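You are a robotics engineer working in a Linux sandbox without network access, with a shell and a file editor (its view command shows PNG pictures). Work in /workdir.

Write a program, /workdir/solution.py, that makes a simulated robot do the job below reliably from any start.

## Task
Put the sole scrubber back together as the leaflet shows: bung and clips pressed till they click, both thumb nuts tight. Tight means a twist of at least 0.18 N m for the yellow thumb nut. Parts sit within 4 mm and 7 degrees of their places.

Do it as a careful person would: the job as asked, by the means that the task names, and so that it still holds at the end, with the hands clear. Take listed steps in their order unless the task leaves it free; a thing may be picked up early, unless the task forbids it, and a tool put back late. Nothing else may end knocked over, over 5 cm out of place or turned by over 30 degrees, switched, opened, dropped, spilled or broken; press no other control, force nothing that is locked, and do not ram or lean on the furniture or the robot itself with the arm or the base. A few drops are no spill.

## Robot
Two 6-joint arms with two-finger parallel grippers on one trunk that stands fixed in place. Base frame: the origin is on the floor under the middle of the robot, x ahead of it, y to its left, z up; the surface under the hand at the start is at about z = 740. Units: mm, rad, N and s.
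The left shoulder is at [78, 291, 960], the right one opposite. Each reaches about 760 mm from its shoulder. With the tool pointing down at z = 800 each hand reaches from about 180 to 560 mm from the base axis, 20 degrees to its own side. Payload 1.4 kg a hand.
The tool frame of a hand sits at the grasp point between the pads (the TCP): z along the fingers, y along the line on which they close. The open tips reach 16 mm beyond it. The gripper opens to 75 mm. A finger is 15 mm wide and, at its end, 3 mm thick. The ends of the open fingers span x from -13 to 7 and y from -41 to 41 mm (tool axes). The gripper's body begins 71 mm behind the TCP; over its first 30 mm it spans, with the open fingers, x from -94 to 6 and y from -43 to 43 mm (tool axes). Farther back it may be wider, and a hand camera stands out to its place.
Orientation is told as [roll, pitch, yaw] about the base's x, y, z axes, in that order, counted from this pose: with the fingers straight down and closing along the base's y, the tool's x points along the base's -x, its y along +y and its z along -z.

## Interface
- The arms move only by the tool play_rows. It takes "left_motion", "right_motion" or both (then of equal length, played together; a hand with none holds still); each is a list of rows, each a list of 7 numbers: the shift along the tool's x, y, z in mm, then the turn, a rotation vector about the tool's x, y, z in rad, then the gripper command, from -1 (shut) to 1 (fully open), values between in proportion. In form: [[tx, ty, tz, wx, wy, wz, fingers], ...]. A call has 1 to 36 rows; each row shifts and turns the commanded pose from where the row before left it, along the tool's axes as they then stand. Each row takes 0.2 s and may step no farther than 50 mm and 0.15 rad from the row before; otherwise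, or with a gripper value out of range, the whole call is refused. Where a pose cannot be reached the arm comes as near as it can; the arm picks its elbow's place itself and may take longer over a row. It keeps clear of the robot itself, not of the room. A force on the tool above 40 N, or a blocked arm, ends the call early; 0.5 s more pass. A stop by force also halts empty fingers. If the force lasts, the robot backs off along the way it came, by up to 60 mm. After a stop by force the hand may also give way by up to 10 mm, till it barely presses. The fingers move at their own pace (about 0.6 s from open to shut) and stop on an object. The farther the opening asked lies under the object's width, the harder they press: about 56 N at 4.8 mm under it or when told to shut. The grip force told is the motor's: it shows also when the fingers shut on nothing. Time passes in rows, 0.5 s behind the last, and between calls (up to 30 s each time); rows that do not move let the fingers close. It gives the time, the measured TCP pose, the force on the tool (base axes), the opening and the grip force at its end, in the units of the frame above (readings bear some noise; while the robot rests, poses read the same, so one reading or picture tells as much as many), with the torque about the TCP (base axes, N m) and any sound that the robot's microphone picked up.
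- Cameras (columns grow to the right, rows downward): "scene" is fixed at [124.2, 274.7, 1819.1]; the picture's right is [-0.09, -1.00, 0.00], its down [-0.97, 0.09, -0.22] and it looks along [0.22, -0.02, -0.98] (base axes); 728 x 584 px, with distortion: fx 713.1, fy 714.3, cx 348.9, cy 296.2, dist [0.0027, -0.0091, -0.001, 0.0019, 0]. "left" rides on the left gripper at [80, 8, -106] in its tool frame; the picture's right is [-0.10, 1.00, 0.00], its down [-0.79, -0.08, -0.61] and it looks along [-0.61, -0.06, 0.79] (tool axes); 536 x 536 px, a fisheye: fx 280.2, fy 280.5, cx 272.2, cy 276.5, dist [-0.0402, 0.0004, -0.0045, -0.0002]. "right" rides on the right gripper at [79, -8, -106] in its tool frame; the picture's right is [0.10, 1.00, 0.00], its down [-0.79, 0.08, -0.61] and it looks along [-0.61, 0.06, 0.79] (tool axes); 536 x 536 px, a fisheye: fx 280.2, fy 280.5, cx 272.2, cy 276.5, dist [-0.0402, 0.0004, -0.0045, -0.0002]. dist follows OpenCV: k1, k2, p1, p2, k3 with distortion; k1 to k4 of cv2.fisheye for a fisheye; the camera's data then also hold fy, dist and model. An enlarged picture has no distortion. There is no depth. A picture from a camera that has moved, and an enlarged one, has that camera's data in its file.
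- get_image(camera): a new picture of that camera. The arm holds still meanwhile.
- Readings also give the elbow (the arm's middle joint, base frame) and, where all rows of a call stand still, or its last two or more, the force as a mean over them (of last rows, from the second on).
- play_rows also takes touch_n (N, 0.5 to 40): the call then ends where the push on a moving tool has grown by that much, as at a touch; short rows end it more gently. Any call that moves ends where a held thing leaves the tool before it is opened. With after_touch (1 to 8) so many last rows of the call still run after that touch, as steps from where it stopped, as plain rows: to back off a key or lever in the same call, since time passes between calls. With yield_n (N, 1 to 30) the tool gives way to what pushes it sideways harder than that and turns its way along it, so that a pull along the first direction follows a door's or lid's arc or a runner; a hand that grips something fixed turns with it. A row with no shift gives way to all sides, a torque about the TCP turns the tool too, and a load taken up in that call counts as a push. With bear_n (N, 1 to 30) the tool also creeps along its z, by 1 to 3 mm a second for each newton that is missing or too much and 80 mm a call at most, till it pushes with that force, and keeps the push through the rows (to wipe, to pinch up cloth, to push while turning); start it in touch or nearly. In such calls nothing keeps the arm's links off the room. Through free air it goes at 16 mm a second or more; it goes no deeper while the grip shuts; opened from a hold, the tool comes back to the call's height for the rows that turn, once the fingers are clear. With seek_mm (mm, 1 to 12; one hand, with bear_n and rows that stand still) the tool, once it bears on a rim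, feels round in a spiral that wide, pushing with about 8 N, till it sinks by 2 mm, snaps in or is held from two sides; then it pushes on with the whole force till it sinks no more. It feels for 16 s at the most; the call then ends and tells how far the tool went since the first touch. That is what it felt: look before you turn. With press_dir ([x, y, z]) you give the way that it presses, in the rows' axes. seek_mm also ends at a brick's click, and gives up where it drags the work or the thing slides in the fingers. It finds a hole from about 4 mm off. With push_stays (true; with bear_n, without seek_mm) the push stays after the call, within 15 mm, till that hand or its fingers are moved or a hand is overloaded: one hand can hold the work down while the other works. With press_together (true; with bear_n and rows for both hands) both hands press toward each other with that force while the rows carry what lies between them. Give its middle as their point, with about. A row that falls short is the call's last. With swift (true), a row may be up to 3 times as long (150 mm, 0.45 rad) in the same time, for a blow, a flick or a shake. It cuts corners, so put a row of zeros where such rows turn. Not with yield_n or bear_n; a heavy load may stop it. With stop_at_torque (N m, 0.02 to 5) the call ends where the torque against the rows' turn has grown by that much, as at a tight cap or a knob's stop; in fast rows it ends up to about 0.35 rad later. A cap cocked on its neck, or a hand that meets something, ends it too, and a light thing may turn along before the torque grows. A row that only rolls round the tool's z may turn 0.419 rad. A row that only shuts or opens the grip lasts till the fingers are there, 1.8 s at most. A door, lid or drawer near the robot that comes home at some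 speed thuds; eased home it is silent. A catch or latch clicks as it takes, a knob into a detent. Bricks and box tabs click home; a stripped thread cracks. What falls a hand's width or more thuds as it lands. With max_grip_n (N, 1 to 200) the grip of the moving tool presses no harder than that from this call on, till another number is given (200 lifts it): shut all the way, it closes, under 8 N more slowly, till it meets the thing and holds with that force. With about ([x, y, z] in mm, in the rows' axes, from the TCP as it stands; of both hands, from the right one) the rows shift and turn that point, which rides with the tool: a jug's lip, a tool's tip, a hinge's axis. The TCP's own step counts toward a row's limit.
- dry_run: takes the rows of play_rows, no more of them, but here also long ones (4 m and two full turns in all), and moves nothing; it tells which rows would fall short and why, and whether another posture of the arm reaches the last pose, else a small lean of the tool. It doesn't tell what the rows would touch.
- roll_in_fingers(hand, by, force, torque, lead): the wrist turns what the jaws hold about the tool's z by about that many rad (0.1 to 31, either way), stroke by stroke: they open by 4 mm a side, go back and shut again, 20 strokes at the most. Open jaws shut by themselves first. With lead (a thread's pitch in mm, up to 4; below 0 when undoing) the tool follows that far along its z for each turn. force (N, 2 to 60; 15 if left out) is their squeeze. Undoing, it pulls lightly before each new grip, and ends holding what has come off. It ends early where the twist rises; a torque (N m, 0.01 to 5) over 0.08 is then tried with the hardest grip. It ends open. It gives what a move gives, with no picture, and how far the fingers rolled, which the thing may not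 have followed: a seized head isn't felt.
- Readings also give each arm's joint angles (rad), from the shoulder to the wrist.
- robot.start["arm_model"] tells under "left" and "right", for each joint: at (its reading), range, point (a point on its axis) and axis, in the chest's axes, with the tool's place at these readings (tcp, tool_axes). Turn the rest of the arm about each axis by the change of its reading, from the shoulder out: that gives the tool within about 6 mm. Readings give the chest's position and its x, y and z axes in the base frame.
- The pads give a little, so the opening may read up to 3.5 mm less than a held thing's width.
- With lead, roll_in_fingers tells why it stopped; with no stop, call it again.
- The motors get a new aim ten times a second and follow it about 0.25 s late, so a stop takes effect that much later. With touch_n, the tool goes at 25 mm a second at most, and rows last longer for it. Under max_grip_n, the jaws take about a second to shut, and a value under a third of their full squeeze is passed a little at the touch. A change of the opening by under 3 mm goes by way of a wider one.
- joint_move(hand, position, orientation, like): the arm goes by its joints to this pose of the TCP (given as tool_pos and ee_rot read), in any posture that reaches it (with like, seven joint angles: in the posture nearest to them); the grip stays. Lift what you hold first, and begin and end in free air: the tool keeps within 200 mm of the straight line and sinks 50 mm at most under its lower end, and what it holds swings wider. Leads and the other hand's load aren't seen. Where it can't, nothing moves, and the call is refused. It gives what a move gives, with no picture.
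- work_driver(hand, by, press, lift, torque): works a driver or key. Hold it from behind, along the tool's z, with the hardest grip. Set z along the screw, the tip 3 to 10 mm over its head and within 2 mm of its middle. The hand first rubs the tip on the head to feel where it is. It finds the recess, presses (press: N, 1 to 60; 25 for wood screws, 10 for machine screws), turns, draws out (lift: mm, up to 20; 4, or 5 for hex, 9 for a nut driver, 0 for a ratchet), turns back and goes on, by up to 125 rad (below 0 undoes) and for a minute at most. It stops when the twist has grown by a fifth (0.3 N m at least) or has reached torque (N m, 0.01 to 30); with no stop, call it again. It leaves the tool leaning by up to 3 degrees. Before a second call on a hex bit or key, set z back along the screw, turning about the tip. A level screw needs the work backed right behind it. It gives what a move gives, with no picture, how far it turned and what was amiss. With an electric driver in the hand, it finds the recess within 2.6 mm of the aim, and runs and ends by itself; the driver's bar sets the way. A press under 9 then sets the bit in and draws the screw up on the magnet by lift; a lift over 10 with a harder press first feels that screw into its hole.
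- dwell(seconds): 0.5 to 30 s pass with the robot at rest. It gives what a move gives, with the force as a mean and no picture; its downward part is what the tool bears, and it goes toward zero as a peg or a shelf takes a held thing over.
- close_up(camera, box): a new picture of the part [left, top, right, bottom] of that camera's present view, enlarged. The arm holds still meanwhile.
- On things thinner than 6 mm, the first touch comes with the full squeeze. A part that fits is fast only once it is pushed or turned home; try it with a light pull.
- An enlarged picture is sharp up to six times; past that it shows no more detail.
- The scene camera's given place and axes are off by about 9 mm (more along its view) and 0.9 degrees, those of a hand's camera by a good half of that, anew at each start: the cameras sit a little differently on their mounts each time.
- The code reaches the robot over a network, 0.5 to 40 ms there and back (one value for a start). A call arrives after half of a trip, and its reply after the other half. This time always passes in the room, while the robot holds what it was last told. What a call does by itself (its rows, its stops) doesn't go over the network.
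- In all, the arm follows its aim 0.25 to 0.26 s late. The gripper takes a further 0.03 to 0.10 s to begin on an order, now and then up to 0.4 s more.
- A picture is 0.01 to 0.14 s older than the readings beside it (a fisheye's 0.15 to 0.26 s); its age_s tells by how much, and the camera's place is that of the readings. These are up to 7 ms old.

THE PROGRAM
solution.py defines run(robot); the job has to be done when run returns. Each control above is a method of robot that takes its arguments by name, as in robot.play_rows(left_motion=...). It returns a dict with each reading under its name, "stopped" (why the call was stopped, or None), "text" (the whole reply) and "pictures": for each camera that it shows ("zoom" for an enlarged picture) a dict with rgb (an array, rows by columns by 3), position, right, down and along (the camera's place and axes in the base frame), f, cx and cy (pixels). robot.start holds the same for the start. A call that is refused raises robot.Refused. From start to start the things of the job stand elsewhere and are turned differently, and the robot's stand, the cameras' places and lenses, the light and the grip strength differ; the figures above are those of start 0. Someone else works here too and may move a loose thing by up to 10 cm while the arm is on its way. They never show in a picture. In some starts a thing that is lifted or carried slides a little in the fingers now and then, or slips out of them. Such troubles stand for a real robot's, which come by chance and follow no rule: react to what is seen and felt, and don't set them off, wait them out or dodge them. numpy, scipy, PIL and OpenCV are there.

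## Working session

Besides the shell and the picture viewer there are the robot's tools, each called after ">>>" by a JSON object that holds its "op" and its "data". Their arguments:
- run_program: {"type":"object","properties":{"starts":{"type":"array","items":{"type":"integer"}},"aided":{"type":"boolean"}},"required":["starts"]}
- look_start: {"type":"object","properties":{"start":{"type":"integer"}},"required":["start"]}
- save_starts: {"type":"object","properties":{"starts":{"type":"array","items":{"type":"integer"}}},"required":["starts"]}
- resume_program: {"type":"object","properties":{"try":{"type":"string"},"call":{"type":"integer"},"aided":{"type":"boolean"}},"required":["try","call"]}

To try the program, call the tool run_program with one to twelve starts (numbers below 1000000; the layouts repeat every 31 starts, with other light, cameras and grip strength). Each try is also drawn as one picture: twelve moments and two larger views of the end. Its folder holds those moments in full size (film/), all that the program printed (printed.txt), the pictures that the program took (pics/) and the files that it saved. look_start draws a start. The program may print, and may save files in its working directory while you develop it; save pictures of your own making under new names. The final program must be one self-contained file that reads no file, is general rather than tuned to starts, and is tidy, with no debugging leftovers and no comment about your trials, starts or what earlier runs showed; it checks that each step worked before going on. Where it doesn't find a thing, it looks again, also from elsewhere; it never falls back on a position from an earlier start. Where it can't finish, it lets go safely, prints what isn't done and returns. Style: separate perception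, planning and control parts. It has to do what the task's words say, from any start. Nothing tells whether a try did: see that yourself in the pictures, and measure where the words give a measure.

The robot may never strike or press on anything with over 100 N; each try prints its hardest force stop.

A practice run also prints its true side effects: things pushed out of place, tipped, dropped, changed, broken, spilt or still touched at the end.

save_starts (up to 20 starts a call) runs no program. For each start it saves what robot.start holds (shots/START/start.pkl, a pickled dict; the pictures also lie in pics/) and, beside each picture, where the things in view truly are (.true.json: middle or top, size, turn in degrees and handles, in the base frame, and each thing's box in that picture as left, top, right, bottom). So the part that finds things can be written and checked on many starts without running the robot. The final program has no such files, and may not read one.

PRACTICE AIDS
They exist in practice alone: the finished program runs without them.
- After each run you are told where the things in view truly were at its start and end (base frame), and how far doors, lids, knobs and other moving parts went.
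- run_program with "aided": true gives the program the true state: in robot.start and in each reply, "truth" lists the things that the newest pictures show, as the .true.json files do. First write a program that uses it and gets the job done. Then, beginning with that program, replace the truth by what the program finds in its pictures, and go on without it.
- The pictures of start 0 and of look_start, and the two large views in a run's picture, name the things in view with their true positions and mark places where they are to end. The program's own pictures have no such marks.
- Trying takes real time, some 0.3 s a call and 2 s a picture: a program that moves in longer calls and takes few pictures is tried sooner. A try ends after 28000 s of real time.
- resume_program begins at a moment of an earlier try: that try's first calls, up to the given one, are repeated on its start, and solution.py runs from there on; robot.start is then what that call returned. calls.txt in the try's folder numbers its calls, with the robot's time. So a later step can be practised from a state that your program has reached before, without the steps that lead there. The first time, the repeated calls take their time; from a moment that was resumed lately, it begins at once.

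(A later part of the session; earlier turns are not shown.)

```bash
cd /workdir && cat src/r_control.py src/s_survey.py
```

```text
# =============================================================================
# Control: arms and cameras
# =============================================================================

STIFFNESS = vec(80, 80, 80, 11, 11, 11)
FRICTION = np.radians([0.45, 0.85, 0.6, 0.5, 0.52, 0.45])
BACKLASH = np.radians([0.14, 0.04, 0, 0, 0.07, 0.05])
STICKING = np.radians([0.06, 0.15, 0.15, 0.05, 0.05, 0.1])
ROWS_PER_CALL = 36
NO_LOAD = np.zeros(6)


class Stopped(Exception):
    """The robot ended an arm's move early."""

    def __init__(self, arm, why):
        super().__init__(why)
        self.arm = arm


class Arm:
    """One soft arm. Its commands lead the joints by what friction and any wanted push take."""

    def __init__(self, robot, hand, calibration, both):
        self.robot, self.hand, self.calibration, self.both = robot, hand, calibration, both
        self.kinematics = calibration.arms[hand]
        self.joints = self.kinematics.joints_of(read_pose(robot.start, hand))
        self.anchor(read_pose(robot.start, hand))
        self.friction = FRICTION
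        self.opening = self.asked = robot.start[hand + "_opening"]
        self.sounds, self.twist = [], 0.0

    def anchor(self, command):
        """Drops the present aim, and takes note of the pose that the robot is now commanded to."""
        self.command, self.aim, self.sense = command, self.joints, np.zeros(6)
        self.bend = self.kinematics.joints_of(command) - self.joints

    @property
    def tool(self):
        return self.calibration.tool(self.hand, self.joints)

    def joints_for(self, tools):
        return self.calibration.solve(self.hand, tools)[0]

    def slopes(self, joints, point):
        """How a point of the tool (mm) and the tool's turn (rad) change with each joint."""
        tool = self.calibration.tool(self.hand, joints)
        others = [self.calibration.tool(self.hand, joints + step) for step in np.eye(6) * 1e-4]
        return np.array([[*(other(point) - tool(point)), *rotvec_of(other.R @ tool.R.T)] for other in others]).T / 1e-4

    def bend_for(self, point, force):
        """How far the command must lead the joints for a point of the tool to exert a force."""
        return self.slopes(self.joints, point)[:3].T @ force / 1000 / STIFFNESS

    def row_to(self, joints):
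        """The rows that bring the command to some joint angles."""
        start, goal = self.command, self.kinematics.tool_at(np.clip(joints, *(self.kinematics.limits + (0.004, -0.004)).T))
        distance, angle = start.gap(goal)
        count = max(math.ceil(distance / 49), math.ceil(angle / 0.147), 1)
        rows = []
        for share in np.arange(1, count + 1) / count:
            pose = start.toward(goal, share)
            step, self.command = self.command.inv() @ pose, pose
            rows.append([*map(float, step.p), *map(float, rotvec_of(step.R)), self.fingers()])
        return rows

    def fingers(self):
        return float(np.clip(2 * self.asked / WIDE_OPEN - 1, -1, 1))

    def still(self, count):
        return [[0.0] * 6 + [self.fingers()]] * count

    def rows_along(self, path, bend=NO_LOAD):
        """The rows that take the joints through a path, while the bend changes evenly to a new one."""
        rows = []
        for joints, share in zip(path, np.arange(1, len(path) + 1) / len(path)):
            self.sense = np.clip(self.sense + (joints - self.aim) / 0.0004, -1, 1)
            self.aim = joints
            rows += self.row_to(joints + self.sense * self.friction + self.bend + share * (bend - self.bend))
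        self.bend = bend
        return rows

    def play(self, rows, **options):
        """Plays some rows as far as the robot can follow them, and raises Stopped unless that is to their end."""
        for first in range(0, len(rows), ROWS_PER_CALL):
            wanted = rows[first:first + ROWS_PER_CALL]
            count = self.rows_in_reach(wanted)
            reply = self.robot.play_rows(**{self.hand + "_motion": wanted[:count] or self.still(1)}, **options)
            self.take_in(reply)
            if reply["stopped"]:
                for arm in self.both.values():
                    arm.anchor(read_pose(reply, arm.hand))
                raise Stopped(self, reply["stopped"])
            if count < len(wanted):
                for row in rows[first + count:][::-1]:
                    self.command = self.command @ Pose(turn(row[3:6]), row[:3]).inv()
                self.anchor(self.command)
                raise Stopped(self, "a pose was out of reach")

    def rows_in_reach(self, rows):
        if not np.any(np.array(rows)[:, :6]):
            return len(rows)
        short = re.search(r"fall short: row (\d+)", self.robot.dry_run(**{self.hand + "_motion": rows})["text"])
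        return int(short[1]) - 1 if short else len(rows)

    def take_in(self, reply):
        read = self.kinematics.joints_of(read_pose(reply, self.hand))
        before, self.joints = self.joints, np.clip(self.joints, read - BACKLASH, read + BACKLASH)
        self.calibration.moved(self.hand, np.abs(self.joints - before))
        self.opening = reply[self.hand + "_opening"]
        self.twist = reply[self.hand + "_moment"][2]
        self.sounds += re.findall(r"[a-z]+", str(reply.get("heard") or ""))
        self.reply = reply  #DEV

    def latched(self):
        """Whether a catch was heard to take, and not to let go since."""
        return [sound for sound in self.sounds if sound in ("snap", "pop")][-1:] == ["snap"]

    def swing(self, way, pace=40.0):
        """Goes through free air by way of some joint angles, at up to `pace` mm a row."""
        way = np.array([self.aim, *way])
        marks = np.cumsum([0, *map(joint_gap, way, way[1:])])
        ramp = np.arange(1, 200)
        count = next(n for n in ramp if np.minimum(np.minimum(ramp[:n], ramp[:n][::-1]) / 3, 1).sum() * pace >= marks[-1])
        steps = np.minimum(np.minimum(ramp[:count], ramp[:count][::-1]) / 3, 1)
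        along = np.cumsum(steps) / steps.sum() * marks[-1]
        self.go_freely(np.stack([np.interp(along, marks, column) for column in way.T], 1))

    def glide(self, tools, pace=10.0):
        """Goes through free air along straight lines between tool poses."""
        self.go_freely(self.line(tools, pace))

    def line(self, tools, pace):
        """Joint angles along straight lines from the present aim through some tool poses."""
        poses = [self.calibration.tool(self.hand, self.aim)]
        for tool in tools:
            start = poses[-1]
            distance, angle = start.gap(tool)
            count = max(math.ceil((distance + 150 * angle) / pace), 1)
            poses += [start.toward(tool, share) for share in np.arange(1, count + 1) / count]
        return self.joints_for(poses[1:])

    def go_freely(self, path, wait=0):
        """Follows a path without touching anything, and learns of the joints' friction and the command's drift."""
        driven = np.abs(path[-1] - self.aim) > 1e-4
        self.play(self.still(wait) + self.rows_along(path) + self.still(1))
        short = np.clip(self.aim - self.joints, -0.025, 0.025) * driven * (np.abs(self.sense) > 0.5)
        self.friction = np.clip(self.friction + 0.2 * short * self.sense, 0.4 * FRICTION, 1.8 * FRICTION)
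        self.command = self.kinematics.tool_at(self.kinematics.joints_of(self.command) - 0.38 * short)

    def settle(self, tool, point, within, tries=5, radius=50):
        """Brings a point of the tool, with all in a radius, to a pose; leaves sticky joints alone where it can."""
        weights = vec(1, 1, 0.4, 50, 50, radius)
        for _ in range(tries):
            now = self.tool
            miss = np.concatenate([tool(point) - now(point), rotvec_of(tool.R @ now.R.T)]) * weights
            if np.linalg.norm(miss) < within:
                return
            slopes = self.slopes(self.joints, point) * weights[:, None]
            free = np.abs(np.linalg.lstsq(slopes, miss, rcond=1e-3)[0]) > STICKING
            free[3:5] = True
            step = np.zeros(6)
            step[free] = np.linalg.lstsq(slopes[:, free], miss, rcond=1e-3)[0]
            self.aim = self.joints
            self.sense[~free] = 0
            self.go_freely([self.joints + step])

    def feel_along(self, tools, pace):
        """Aims along straight lines between tool poses, and gives way to whatever it meets."""
        self.play(self.rows_along(self.line(tools, pace)) + self.still(1))

    def push(self, tools, point, force):
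        """Aims along straight lines between tool poses while building up a force at a point of the tool."""
        path = self.line(tools, 5)
        bend = self.bend_for(point, force)
        count = math.ceil(joint_gap(bend, self.bend) / 12)
        path = np.vstack([path, np.repeat(path[-1:], max(count - len(path), 0), axis=0)])
        self.play(self.rows_along(path, bend) + self.still(1))

    def relax(self, bend=NO_LOAD):
        """Takes the strain out of the arm where it stands, all but some bend."""
        self.anchor(self.command)
        self.play(self.rows_along([self.joints] * math.ceil(joint_gap(self.bend, bend) / 15 + 0.01), bend) + self.still(1))

    def wind(self, path, force, torque):
        """Shuts the fingers lightly and follows a path; tells whether it got to the end without meeting a torque."""
        self.asked = 0
        try:
            self.play(self.still(1) + self.rows_along(path) + self.still(1), max_grip_n=force, stop_at_torque=torque)
        except Stopped as stop:
            if not re.search("torque|left the tool", str(stop)):
                raise
            return False
        return True

    def grip(self, opening, force=200):
        self.asked = opening
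        self.play(self.still(2), max_grip_n=force)


class Eyes:
    """Takes the cameras' pictures."""

    def __init__(self, robot, calibration):
        self.robot, self.calibration = robot, calibration

    def capture(self, arm, picture=None):
        picture = picture or self.robot.get_image(camera=arm.hand)["pictures"][arm.hand]
        return Capture(arm.hand, arm.joints, arm.opening, picture, white_of(picture["rgb"]))

    def close_up(self, capture, points, margin):
        """An enlarged part of a capture that shows some points."""
        view = self.calibration.shot(capture).view
        pixels = view.project(points)
        half = np.clip(np.ptp(pixels, axis=0).max() / 2 + margin, view.size[0] / 12, view.size[0] / 2)
        middle = np.clip((pixels.min(axis=0) + pixels.max(axis=0)) / 2, half, np.subtract(view.size, half))
        box = [float(value) for value in (*(middle - half), *(middle + half))]
        picture = self.robot.close_up(camera=capture.hand, box=box)["pictures"]["zoom"]
        zoom = View(picture)
        probes = grid(*(np.arange(8, size - 8, 8) for size in zoom.size))
        wide = view.pixels_of(zoom.rays_of(probes))
        ratio = [sample(zoom.rgb[..., k], probes).mean() / sample(view.rgb[..., k], wide).mean() for k in range(3)]
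        return Capture(capture.hand, capture.joints, capture.opening, picture, capture.white * np.float32(ratio))

    def overview(self, picture=None):
        picture = picture or self.robot.get_image(camera="scene")["pictures"]["scene"]
        view = View(picture)
        view.pose = self.calibration.stand() @ view.pose
        return Shot(view, white_of(view.rgb), [(TRUNK, self.calibration.stand())])


# =============================================================================
# Control: moving about and looking round
# =============================================================================

SIGHTS = ((0, 0, -20), (-270, -40, TABLE), (270, -30, TABLE), (110, 150, TABLE), (0, -160, TABLE))
LOOKS_PER_SEARCH = 12


class Unfinished(Exception):
    """The job can't be carried on."""


class Station:
    """The robot at its table: its arms and eyes, and what it has learnt through them."""

    def __init__(self, robot):
        self.robot = robot
        self.calibration = Calibration(robot.start)
        self.world = World()
        self.eyes = Eyes(robot, self.calibration)
        self.arms = {}
        self.arms.update({hand: Arm(robot, hand, self.calibration, self.arms) for hand in HANDS})
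        self.parked = set()
        self.busy = self.held = self.goal = self.last_seen = None

    def planner(self, without=None):
        return Planner(self.calibration, self.world, without)

    @contextlib.contextmanager
    def guarded(self):
        """Ends a block where the robot stops, and gets the hand clear."""
        try:
            yield
        except Stopped as stop:
            self.world.in_vain.append(stop.arm.tool)
            with contextlib.suppress(Stopped):
                self.recover(stop.arm)

    def recover(self, arm):
        """Lifts a hand after a stop, and notes it if its part has slipped out."""
        note("RECOVER", arm.hand, arm.opening, arm.tool.p)  #DEV
        if self.held:
            arm.grip(0)
        if self.held and arm.opening < 0.5 * self.held.width:
            self.last_seen, self.held = arm.tool(self.held.grip.p), None
        if not self.held:
            arm.grip(min(arm.opening + 2 * RELEASE_GAP, WIDE_OPEN))
        arm.glide([arm.tool.shifted(UP * np.clip(STUD_TOP + 30 - arm.tool.p[2], 0, 40))])

    def travel(self, arm, tool, load=None, opening=None):
        """Takes a hand to a pose by a clear way, once the other one is out of it."""
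        arm.asked = arm.asked if opening is None else opening
        for other in self.arms.values():
            if other is not arm:
                self.park(other)
        self.parked.discard(arm.hand)
        self.busy = arm
        self.swing_to(arm, tool, load)

    def swing_to(self, arm, tool, load=None):
        way, room = self.planner().route(arm.hand, arm.aim, arm.joints_for([tool])[0], arm.asked, load)
        note("route", arm.hand, len(way), round(room, 2))  #DEV
        arm.swing(way[1:])

    def park(self, arm):
        if arm.hand not in self.parked:
            self.swing_to(arm, self.planner().parking(arm.hand))
            self.parked.add(arm.hand)

    def look(self, arm, screens=()):
        """A new capture, after the calibration has learnt from it."""
        capture = self.eyes.capture(arm)
        self.sight_scrubber(capture, screens)
        return capture

    def zoom(self, capture, points):
        return self.calibration.shot(self.eyes.close_up(capture, points, 20))

    def sight_scrubber(self, capture, screens=()):
        shot = self.calibration.shot(capture).behind([*self.world.assembled(), *screens])
        fit = fit_scrubber(shot, self.calibration.doubt(capture))
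        used = fit.share > 0.6 and fit.amount > (15 if fit.share > 0.8 else 40) and self.calibration.observe(capture, fit)
        show_scrubber(self, capture, shot, fit, used)  #DEV
        return used

    def overview(self):
        """The scene camera's shot, set right by the scrubber where it shows that."""
        shot = self.eyes.overview()
        fit = fit_scrubber(shot.behind(self.world.assembled()), 0.025, 0.01)
        note("overview", round(fit.share, 2), round(fit.amount), fit.pose.twist)  #DEV
        if fit.share > 0.5:
            shot.view.pose = fit.pose.inv() @ shot.view.pose
        return shot

    def locate_scrubber(self):
        """Finds the scrubber roughly, turning the arms aside for another look if need be. Gives the hands' captures."""
        captures = [self.eyes.capture(arm, self.robot.start["pictures"][hand]) for hand, arm in self.arms.items()]
        shots = [self.eyes.overview(self.robot.start["pictures"]["scene"]), *map(self.calibration.shot, captures)]
        for bearing in (0.3, -0.3, 0.8, None):
            pose, score = max(map(find_scrubber, shots), key=score_of)
            note("scrubber", pose.p, round(math.degrees(pose.yaw)), round(score, 2))  #DEV
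            if score > 0.68:
                self.calibration.set_scrubber(pose)
                return captures
            if bearing is None:
                raise Unfinished("the scrubber was not found")
            for arm in self.arms.values():
                foot, yaw = arm.kinematics.foot, bearing * np.sign(arm.kinematics.foot[1])
                tool = tool_pose((*(foot + turn_z(yaw)[:, 0] * 290)[:2], 1050), yaw, 0.3)
                arm.swing([arm.kinematics.joints_of(tool)])
                captures.append(self.eyes.capture(arm))
            shots = [self.eyes.overview(), *map(self.calibration.shot, captures[-2:])]

    def survey(self):
        """Looks over the table with both hands, sets the calibration right and notes all things."""
        captures = self.locate_scrubber()
        planner = self.planner()
        for hand, arm in self.arms.items():
            for tool in filter(None, (planner.lookout(hand, vec(*sight))[1] for sight in SIGHTS)):
                with self.guarded():
                    self.travel(arm, tool)
                    captures.append(self.eyes.capture(arm))
            with self.guarded():
                self.park(arm)
            captures.append(self.eyes.capture(arm))
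            fingers = fit_fingers(self.calibration, [capture for capture in captures if capture.hand == hand])
            note("fingers", hand, round(fingers.share, 2), fingers.pose.twist)  #DEV
            if fingers.share > 0.6:
                self.calibration.set_camera(hand, fingers)
        unused = [capture for capture in sorted(captures, key=self.off_centre) if not self.sight_scrubber(capture)]
        if len(unused) == len(captures):
            raise Unfinished("the scrubber was not seen clearly")
        shots = [self.overview(), *map(self.calibration.shot, captures)]
        self.world.take_stock(shots)
        show_world(self, shots)  #DEV

    def look_from_above(self, sights, earlier=(), thing=None):
        """Takes a hand, rather the busy one, to where it looks down on some points of a thing; tells whether it did."""
        planner = self.planner(thing)
        options = {arm: planner.lookout(arm.hand, sights.mean(axis=0), sights, earlier) for arm in self.arms.values()}
        arm = min(options, key=lambda arm: options[arm][0] + 0.5 * (arm is not self.busy))
        if options[arm][1]:
            self.travel(arm, options[arm][1], opening=WIDE_OPEN)
        return options[arm][1] is not None

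    def search_for(self, kind, thorough):
        """Looks for things of a kind, where they are likeliest first, until none is lacking or else everywhere."""
        world, earlier = self.world, []
        places = world.places()
        chance = self.planner().chance_of_finding(places, self.last_seen)
        for count in range(LOOKS_PER_SEARCH):
            if count == 2 and (thorough or world.lacks(kind)):
                for arm in self.arms.values():
                    self.park(arm)
                world.take_in([self.overview().behind(world.screens())], kind)
            if not thorough and not world.lacks(kind):
                return
            target = places.reshape(-1, 3)[np.argmax(chance * ndimage.gaussian_filter(chance, 2.5) ** 2)]
            around = np.linalg.norm(places - target, axis=-1) < 65
            sights = places[around & (chance > 0.3 * chance[around].max())] + 4 * UP
            chance[around] *= 0.4
            note("search", kind.name, target, len(sights))  #DEV
            if self.look_from_above(sights, earlier):
                shot = self.calibration.shot(self.look(self.busy)).behind(world.screens())
                earlier.append(shot.eye)
                world.take_in([shot], kind)
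                chance *= 1 - 0.85 * shows_well(shot.behind(world.bodies()), places)
                show_world(self, [shot], [kind])  #DEV

    def off_centre(self, capture):
        """The angle between the scrubber and the clearest part of a capture's view."""
        camera, tool = (get(capture.hand, capture.joints) for get in (self.calibration.camera, self.calibration.tool))
        return math.acos(-unit(camera.p) @ tool.R @ CLEAR_SIGHT)
```

```bash
cd /workdir && cat src/h_find.py src/u_nuts.py
```

```text
# =============================================================================
# Perception: finding things
# =============================================================================


@dataclass(eq=False)
class Thing:
    """Something that was seen, and how well it matched its kind."""
    kind: Kind
    pose: Pose
    score: float

    @property
    def middle(self):
        return self.pose(self.kind.middle)


class Plan:
    """A patch of a surface as a grid of points, onto which the images of several shots are laid."""

    def __init__(self, shots, x, y, step, lay):
        self.shots, self.step = shots, step
        columns, rows = np.arange(*x, step), np.arange(*y, step)
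        self.points = lay(grid(columns, rows, [0]).reshape(len(columns), len(rows), 3))

    def blend(self, image_of):
        """The mean of the shots' images, the near and steep ones counting most, and where any shows the ground."""
        total, weight = np.zeros(self.points.shape[:2], np.float32), np.zeros(self.points.shape[:2], np.float32)
        for shot in self.shots:
            values, seen = shot.look_up(image_of(shot), self.points)
            worth = seen * view_worth(shot, self.points)
            total, weight = total + worth * values, weight + worth
        return total / (weight + 1e-6), weight > 0.01

    def peaks(self, shape, size, count):
        """Places where a shape's stain stands out in a patch of about that size, the clearest first."""
        values, seen = self.blend(shape.stain)
        inner, outer, cover = (cv2.GaussianBlur(np.float32(image), (0, 0), share * size / self.step)
                               for image, share in ((values, 0.3), (values, 0.8), (seen, 0.8)))
        standout = (inner - outer / np.maximum(cover, 0.3)) * seen
        tops = np.nonzero((standout == ndimage.maximum_filter(standout, round(size / self.step))) & (standout > 0.06))
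        return self.points[tops][np.argsort(-standout[tops])[:count]]


def view_worth(shot, points):
    """How well a shot would show things at some points: the nearer and the steeper, the better."""
    offset = shot.eye - points
    distance = np.linalg.norm(offset, axis=-1)
    return np.minimum(shot.view.focal[0] / distance, 1.5) ** 2 * (offset[..., 2] / distance) ** 2


def find_scrubber(shot):
    """A first guess of the scrubber's pose, with its studs away from the origin, and its likeness."""
    best = Pose(), -1.0
    for x, y, _ in Plan([shot], (100, 1000), (-900, 900), 20, upright(0, 0, -15)).peaks(SCRUBBER, 220, 2):
        poses = [upright(x, y, 0, math.atan2(y, x) - math.pi / 2 + yaw) for yaw in both_ways(1.4, 0.14)]
        pose, _ = search([shot], SCRUBBER, poses, level_shifts(72, 12), 400)
        found = search([shot], SCRUBBER, [pose.turned(UP * yaw) for yaw in both_ways(0.1, 0.05)], level_shifts(12, 4), 900)
        best = max(best, found, key=score_of)
    return best


def fit_scrubber(shot, doubt, lean=0.06):
    """Fits the scrubber, which may lie `doubt` rad off its place as the camera sees it."""
    start, radii = Pose(), (10, 6, 4, 3)
    if doubt > 0.015:
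        start, radii = search_round_eye(shot, SCRUBBER, start, min(2.5 * doubt, 0.16))[0], (16, 10, 6, 4, 3)
    return fit_shape(shot, SCRUBBER, start, spread_of((lean, lean, 0.06), 15.0), radii)


def find_leaflet(shots):
    """The leaflet's pose behind the scrubber, and its likeness."""
    step, half = 5, 600
    sheet = Plan([], (-210, 211), (0, 298), step, Pose()).points
    stamp = np.float32(sum(ink * np.all(np.abs(sheet[..., :2] - (x, y)) < (w, h), axis=-1) for x, y, w, h, ink in DRAWINGS))

    def match(plane):
        dark, seen = Plan(shots, (-half, half), (0, 298), step, plane @ SHEET).blend(lambda shot: shot.image(DULL))
        ink = cv2.morphologyEx(np.float32(np.where(seen, dark, 1)), cv2.MORPH_TOPHAT, np.ones((15, 15), np.uint8)) * seen
        scores = cv2.matchTemplate(np.minimum(ink, 0.3), stamp, cv2.TM_CCOEFF_NORMED)[:, 0]
        return plane @ upright(scores.argmax() * step - half + 210, 0, 0), scores.max()

    pose, _ = max((match(upright(-150, y, TABLE)) for y in range(60, 220, 10)), key=score_of)
    planes = [pose @ upright(0, y, 0, yaw) for y, yaw in grid(both_ways(8, 4), both_ways(0.09, 0.03))]
    return max(map(match, planes), key=score_of)


def find_board(plan):
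    """The draining board's solids: the wooden patch nearest to the scrubber, if there is one."""
    wooden = plan.blend(lambda shot: shot.image(WOOD, 1))[0] > 0.45
    labels, count = ndimage.label(ndimage.binary_opening(wooden, iterations=2))
    patches = [plan.points[labels == label] for label in range(1, count + 1)]
    patches = [patch for patch in patches if len(patch) * plan.step ** 2 > 5000]
    if not patches:
        return []
    patch = min(patches, key=lambda patch: np.linalg.norm(patch.mean(axis=0)))
    middle, size, angle = cv2.minAreaRect(np.float32(patch[:, :2]))
    outline = cv2.boxPoints((middle, (size[0] + plan.step, size[1] + plan.step), angle))
    return [Solid([(x, y, z) for x, y in outline for z in (TABLE, BOARD_TOP - 2)])]


def match_rest(shot, kind, rest, place, level, reach):
    """The likeliest pose for a thing that rests one way within reach of a place, and its likeness."""
    if isinstance(kind.shape, Dots):
        plane = upright(*place[:2], level)
        pose, _ = kind.shape.search(shot, plane, 0.6 * kind.shape.size + reach, np.arange(0, math.pi, 0.07), 1.5)
        pose, score = kind.shape.search(shot, pose, 0.6 * kind.shape.size, both_ways(0.05, 0.02), 1.0)
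        return pose, min(score / 0.8, 1)
    on_end = abs(rest[2, 2]) > 0.5
    yaws = ROUND if not on_end else ROUND[:1] if kind.alike is ROUND else ROUND[:12]
    step = max(kind.shape.size / 16, reach / 5)
    poses = [kind.resting(yaw @ rest, *place[:2], level) for yaw in yaws]
    pose, _ = search([shot], kind.shape, poses, level_shifts(reach, step), 200)
    poses = [pose.turned(UP * yaw, pose(kind.middle)) for yaw in (both_ways(0.17, 0.085) if len(yaws) > 1 else [0])]
    return search([shot], kind.shape, poses, level_shifts(step, step / 3), 600)


def identify(shots, kind, place, level, reach):
    """The likeliest way for a thing of a kind to rest within reach of a place, going by the best two of some shots."""
    best = None
    for rest in kind.rests:
        found = sorted((match_rest(shot, kind, rest, place, level, reach) for shot in shots), key=score_of, reverse=True)
        score = np.mean([score for _, score in found[:2]]) - 0.05 * (rest is not kind.rests[0])
        if best is None or score > best.score:
            best = Thing(kind, found[0][0], score)
        if best.score > 0.84 or best.score < 0.3:
            break
    return best


def best_shots(shots, place, size, count):
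    """The shots that show most of a thing of some size at a place, and show it best."""
    around = place + grid(*[(-size / 2, size / 2)] * 2, (0, size / 2))
    worth = [shot.look_up(shot.view.rgb, around)[1].mean() ** 3 * view_worth(shot, place) for shot in shots]
    return [shots[index] for index in np.argsort(worth)[::-1][:count] if worth[index] > 0.1 * max(worth)]


def fit_part(shot, kind, guess, tight, loose, reach=(5, 5, 3.5)):
    """Fits a part near a guess, with the looser of two spreads only where that plainly does better."""
    start = kind.shape.nearby(shot, [guess], reach)
    near, far = (fit_shape(shot, kind.shape, guess, spread, (9, 6, 4.5, 3.5, 3), start) for spread in (tight, loose))
    return far if far.share > near.share + 0.05 else near


def fit_resting(shot, kind, guess):
    """Fits a part that rests on its level, or leans a little."""
    axes = guess.R.T
    return fit_part(shot, kind, guess, spread_of((0.004, 0.004, 0.15), (5, 5, 2.5), axes), spread_of(0.15, 6, axes))


def fit_any_rest(shot, kind, guesses, level):
    """Fits a part near some guesses; if none does well, also as it might rest there in other ways."""
    def merit(fit):
        return fit.share + 0.1 * (fit.pose.lean < 0.3)

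    best = max((fit_resting(shot, kind, guess) for guess in guesses), key=merit)
    if merit(best) > 0.8 or len(kind.rests) == 1:
        return best
    others = [match_rest(shot, kind, rest, best.pose(kind.middle), level, 8)[0] for rest in kind.rests]
    return max([best] + [fit_resting(shot, kind, guess) for guess in others], key=merit)


def fit_held(shot, kind, tool, grip):
    """Fits a part between the fingers, where it may have slid; `grip` is its pose in the tool's frame."""
    guess, axes = tool @ grip, grip.R.T
    tight, loose = spread_of(0.005, (2, 1, 2), axes), spread_of((0.04, 0.15, 0.04), (4, 1, 4), axes)
    fit = fit_part(shot, kind, guess, tight, loose)
    if fit.share < 0.9:
        swung = [guess.turned(tool.R[:, 1] * angle, tool(PAD)) for angle in both_ways(0.6, 0.1)]
        slid = kind.shape.nearby(shot, swung, (2, 16, 10.5))
        other = fit_part(shot, kind, slid, loose, loose)
        fit = other if other.share > fit.share + 0.04 else fit
    return fit


def fit_seated(shot, kind, seat):
    """Fits a part that should sit in its seat."""
    return fit_part(shot, kind, seat, spread_of(0.01, 0.8), spread_of(0.15, 6))


class World:
    """What is known of the table: the leaflet, the board, the loose things and the parts that sit in their seats.

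    It also keeps the things that a close look didn't bear out, the places that the first looks didn't show, and the
    tool poses that were tried in vain.
    """

    def __init__(self):
        self.leaflet = [([LEAFLET_BODY], upright(x, 100, TABLE)) for x in (-150, -350)]
        self.board, self.loose, self.doubted, self.seated, self.in_vain = [], [], [], [], []
        self.unseen = True

    def take_stock(self, shots):
        """Notes all that some shots show. Unless it is found, the leaflet is taken to be wherever it might stand."""
        leaflet, score = find_leaflet([shot.behind([(SCRUBBER_BODY, Pose())]) for shot in shots])
        note("leaflet", leaflet.p, round(math.degrees(leaflet.yaw)), round(score, 2))  #DEV
        if score > 0.45:
            self.leaflet = [([LEAFLET_BODY], leaflet)]
        shots = [shot.behind(self.screens()) for shot in shots]
        self.board = find_board(self.plan(shots, BOARD_TOP - TABLE))
        for kind in STEPS:
            self.take_in(shots, kind)
        self.unseen = ~np.any([shows_well(shot.behind(self.bodies()), self.places()) for shot in shots], axis=0)

    def places(self):
        """A coarse grid of points just over the table and what is fixed on it."""
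        return self.plan([], 4, 20.0).points

    def free_seats(self, kind):
        return [seat for seat in kind.seats if not any(taken is seat for _, taken in self.seated)]

    def credit(self, thing):
        """A thing's score, less for each time that a close look didn't find it there."""
        misses = [old for old in self.doubted if old.kind is thing.kind and old.pose.gap(thing.pose)[0] < 15]
        return thing.score - 0.15 * len(misses)

    def candidates(self, kind):
        """The loose things of a kind, the surest first."""
        return sorted((thing for thing in self.loose if thing.kind is kind), key=lambda thing: -self.credit(thing))

    def lacks(self, kind):
        """Whether fewer things of a kind are surely known than are still needed."""
        return sum(self.credit(thing) > 0.7 for thing in self.candidates(kind)) < len(self.free_seats(kind))

    def level_at(self, places):
        """The height of what a thing would rest on at some places."""
        x, y = np.abs(places[..., 0]), places[..., 1]
        level = np.full(x.shape, TABLE)
        for board in self.board:
            level[board.depth(places * (1, 1, 0) + UP * (TABLE + 3)) < 0] = BOARD_TOP
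        level[(x < 138) & (np.abs(y) < 88)] = 0
        level[(x < 56) & (np.abs(y - WELL_Y) < 39)] = -52 if self.free_seats(SIEVE) else -33
        return level

    def assembled(self):
        return [(kind.body, seat) for kind, seat in self.seated]

    def screens(self):
        return [(SCRUBBER_BODY, Pose()), *self.leaflet, *self.assembled()]

    def bodies(self, without=None):
        things = [thing for kind in STEPS for thing in self.candidates(kind)[:len(self.free_seats(kind))]]
        return [(thing.kind.body, thing.pose) for thing in things if thing is not without]

    def obstacles(self, without=None):
        return [(self.board + WALL, Pose()), *self.screens(), *self.bodies(without)]

    def plan(self, shots, height, step=4.0):
        return Plan(shots, *TABLE_TOP, step, lambda places: places + UP * (self.level_at(places)[..., None] + height))

    def take_in(self, shots, kind):
        """Notes the things of a kind that some shots show, in place of those that were known there."""
        size = np.median(kind.shape.high - kind.shape.low)
        heights = (60, 20) if kind is BOTTLE else (kind.resting(np.eye(3), 0, 0, 3)(kind.middle)[2],)
        seen = []
        for place in np.vstack([self.plan(shots, height).peaks(kind.shape, size, len(kind.seats) + 3) for height in heights]):
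            clearest = best_shots(shots, place, size, 3)
            if clearest:
                seen.append(identify(clearest, kind, place, self.level_at(place), 0.3 * kind.shape.size + 5))
        self.loose = [thing for thing in self.loose
                      if thing.kind is not kind or not any(in_plain_sight(shot, thing) for shot in shots)]
        for thing in seen:
            self.note(thing)

    def note(self, new):
        """Keeps a thing, unless something that matches better stands in its place, or a seated part."""
        def near(middle):
            return np.linalg.norm((middle - new.middle)[:2]) < 0.5 * new.kind.shape.size + 5

        twins = [old for old in self.candidates(new.kind) if near(old.middle)]
        in_seat = any(near(seat.p) for kind, seat in self.seated if kind is new.kind)
        if new.score > 0.62 and on_table(new.middle) and not in_seat and all(new.score > old.score - 0.03 for old in twins):
            self.loose = [thing for thing in self.loose if thing not in twins] + [new]


def on_table(places, margin=0.0):
    low, high = np.transpose(TABLE_TOP)
    return np.all((places[..., :2] > low + margin) & (places[..., :2] < high - margin), axis=-1)


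def shows_well(shot, places):
    return shot.look_up(shot.view.rgb, places)[1] & ~shot.hides(places.reshape(-1, 3)).reshape(places.shape[:-1]) & (view_worth(shot, places) > 0.3)


def in_plain_sight(shot, thing):
    corners = thing.pose(thing.kind.corners[thing.kind.corners[:, 2] > thing.kind.middle[2]])
    seen = shot.view.inside(shot.view.project(corners), 25) & ~shot.hides(corners, 6.0)
    return seen.all() and view_worth(shot, thing.middle) > 0.4


# =============================================================================
# Control: thumb nuts
# =============================================================================

THREAD_PITCH = 1.15
RUNNING_GRIP, RUNNING_TORQUE = 22, 0.13
TIGHT_TWIST, TWIST_STEP, TWIST_STEPS = 0.42, math.radians(4), 14
MOST_TURNS = 9


class Fitter(Handler):
    """Runs the thumb nuts down their studs, by strokes about the vertical, and twists them tight."""

    def tighten(self, seat):
        """Tells whether it got the nut on a seat down and tight; counts a nut that isn't there as lost."""
        home = seat.shifted(-THREAD_LENGTH * UP)
        cost, hand, stroke = self.planner().best_stroke(home)
        if hand is None:
            raise Unfinished("no hand has room to turn the thumb nut")
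        note("STROKES", hand, len(stroke), round(cost, 1), "tilt", 180 - np.degrees(stroke[0].lean).round())  #DEV
        arm = self.arms[hand]
        self.travel(arm, backed_off(stroke[0]).shifted(UP * THREAD_LENGTH), opening=STROKE_OPENING)
        fit = self.view_seated(arm, NUT, home.toward(seat, 0.5))
        checkpoint("nut", self, seat)  #DEV
        height = np.clip(fit.pose.p[2] - home.p[2] - 2, 0, 5) if fit.share > 0.4 else 3.0
        arm.glide([stroke[0].shifted(UP * height)], 5)
        tight = self.run_down(arm, stroke, height)
        arm.relax()
        lost = arm.opening < 10
        arm.grip(STROKE_OPENING)
        arm.glide([backed_off(arm.tool)], 8)
        fit = self.view_seated(arm, NUT, home)
        if lost and fit.share < 0.4:
            self.world.seated.pop()
            self.last_seen = seat.p
        return tight and not (fit.share > 0.6 and NUT.gap(home, fit.pose)[0] > 4)

    def run_down(self, arm, stroke, height):
        """Turns a nut from some height over its home until it is tight, and tells whether it got so."""
        angle, free_twists = STROKE_STEP * (len(stroke) - 1), [0.08]
        for _ in range(math.ceil(MOST_TURNS * 2 * math.pi / angle)):
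            tools = [tool.shifted(UP * height) for tool in stroke]
            self.open_and_return(arm, tools)
            ran = arm.wind(arm.joints_for(tools[1:]), RUNNING_GRIP, RUNNING_TORQUE)
            log_stroke(self, arm, tools[-1], "ran" if ran else "STUCK")  #DEV
            height = max(height - THREAD_PITCH * tools[0].gap(arm.tool)[1] / (2 * math.pi), 0)
            if ran and arm.opening < 10:
                return False
            if ran:
                free_twists.append(arm.twist)
                continue
            self.open_and_return(arm, tools)
            if self.twist_tight(arm, tools, max(np.median(free_twists), 0.08)):
                return True
        return False

    def open_and_return(self, arm, tools):
        """Lets go of the nut and goes back to the first of a stroke's poses."""
        path = arm.joints_for(tools)
        arm.asked = STROKE_OPENING
        arm.go_freely(path[:max(np.abs(path - arm.joints).sum(axis=1).argmin(), 1)][::-1], wait=1)
        arm.settle(tools[0], PAD, 2.0, tries=2)
        log_stroke(self, arm, tools[0], "  back")  #DEV

    def twist_tight(self, arm, tools, free_twist):
        """Grips a nut hard and twists it step by step; tells whether it came to bear the torque that is wanted."""
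        arm.grip(0)
        for count in range(1, min(TWIST_STEPS, int((len(tools) - 1) * STROKE_STEP / TWIST_STEP)) + 1):
            tool = tools[0].turned(-UP * count * TWIST_STEP, tools[0](PAD))
            arm.feel_along([tool], 4)
            lag = math.degrees(rotvec_of(arm.tool.R @ tool.R.T)[2])
            log_stroke(self, arm, tool, f"twist {count}")  #DEV
            if lag > 6 or lag > 2.5 and arm.twist - free_twist > TIGHT_TWIST:
                return True
        arm.relax()
        return False
```

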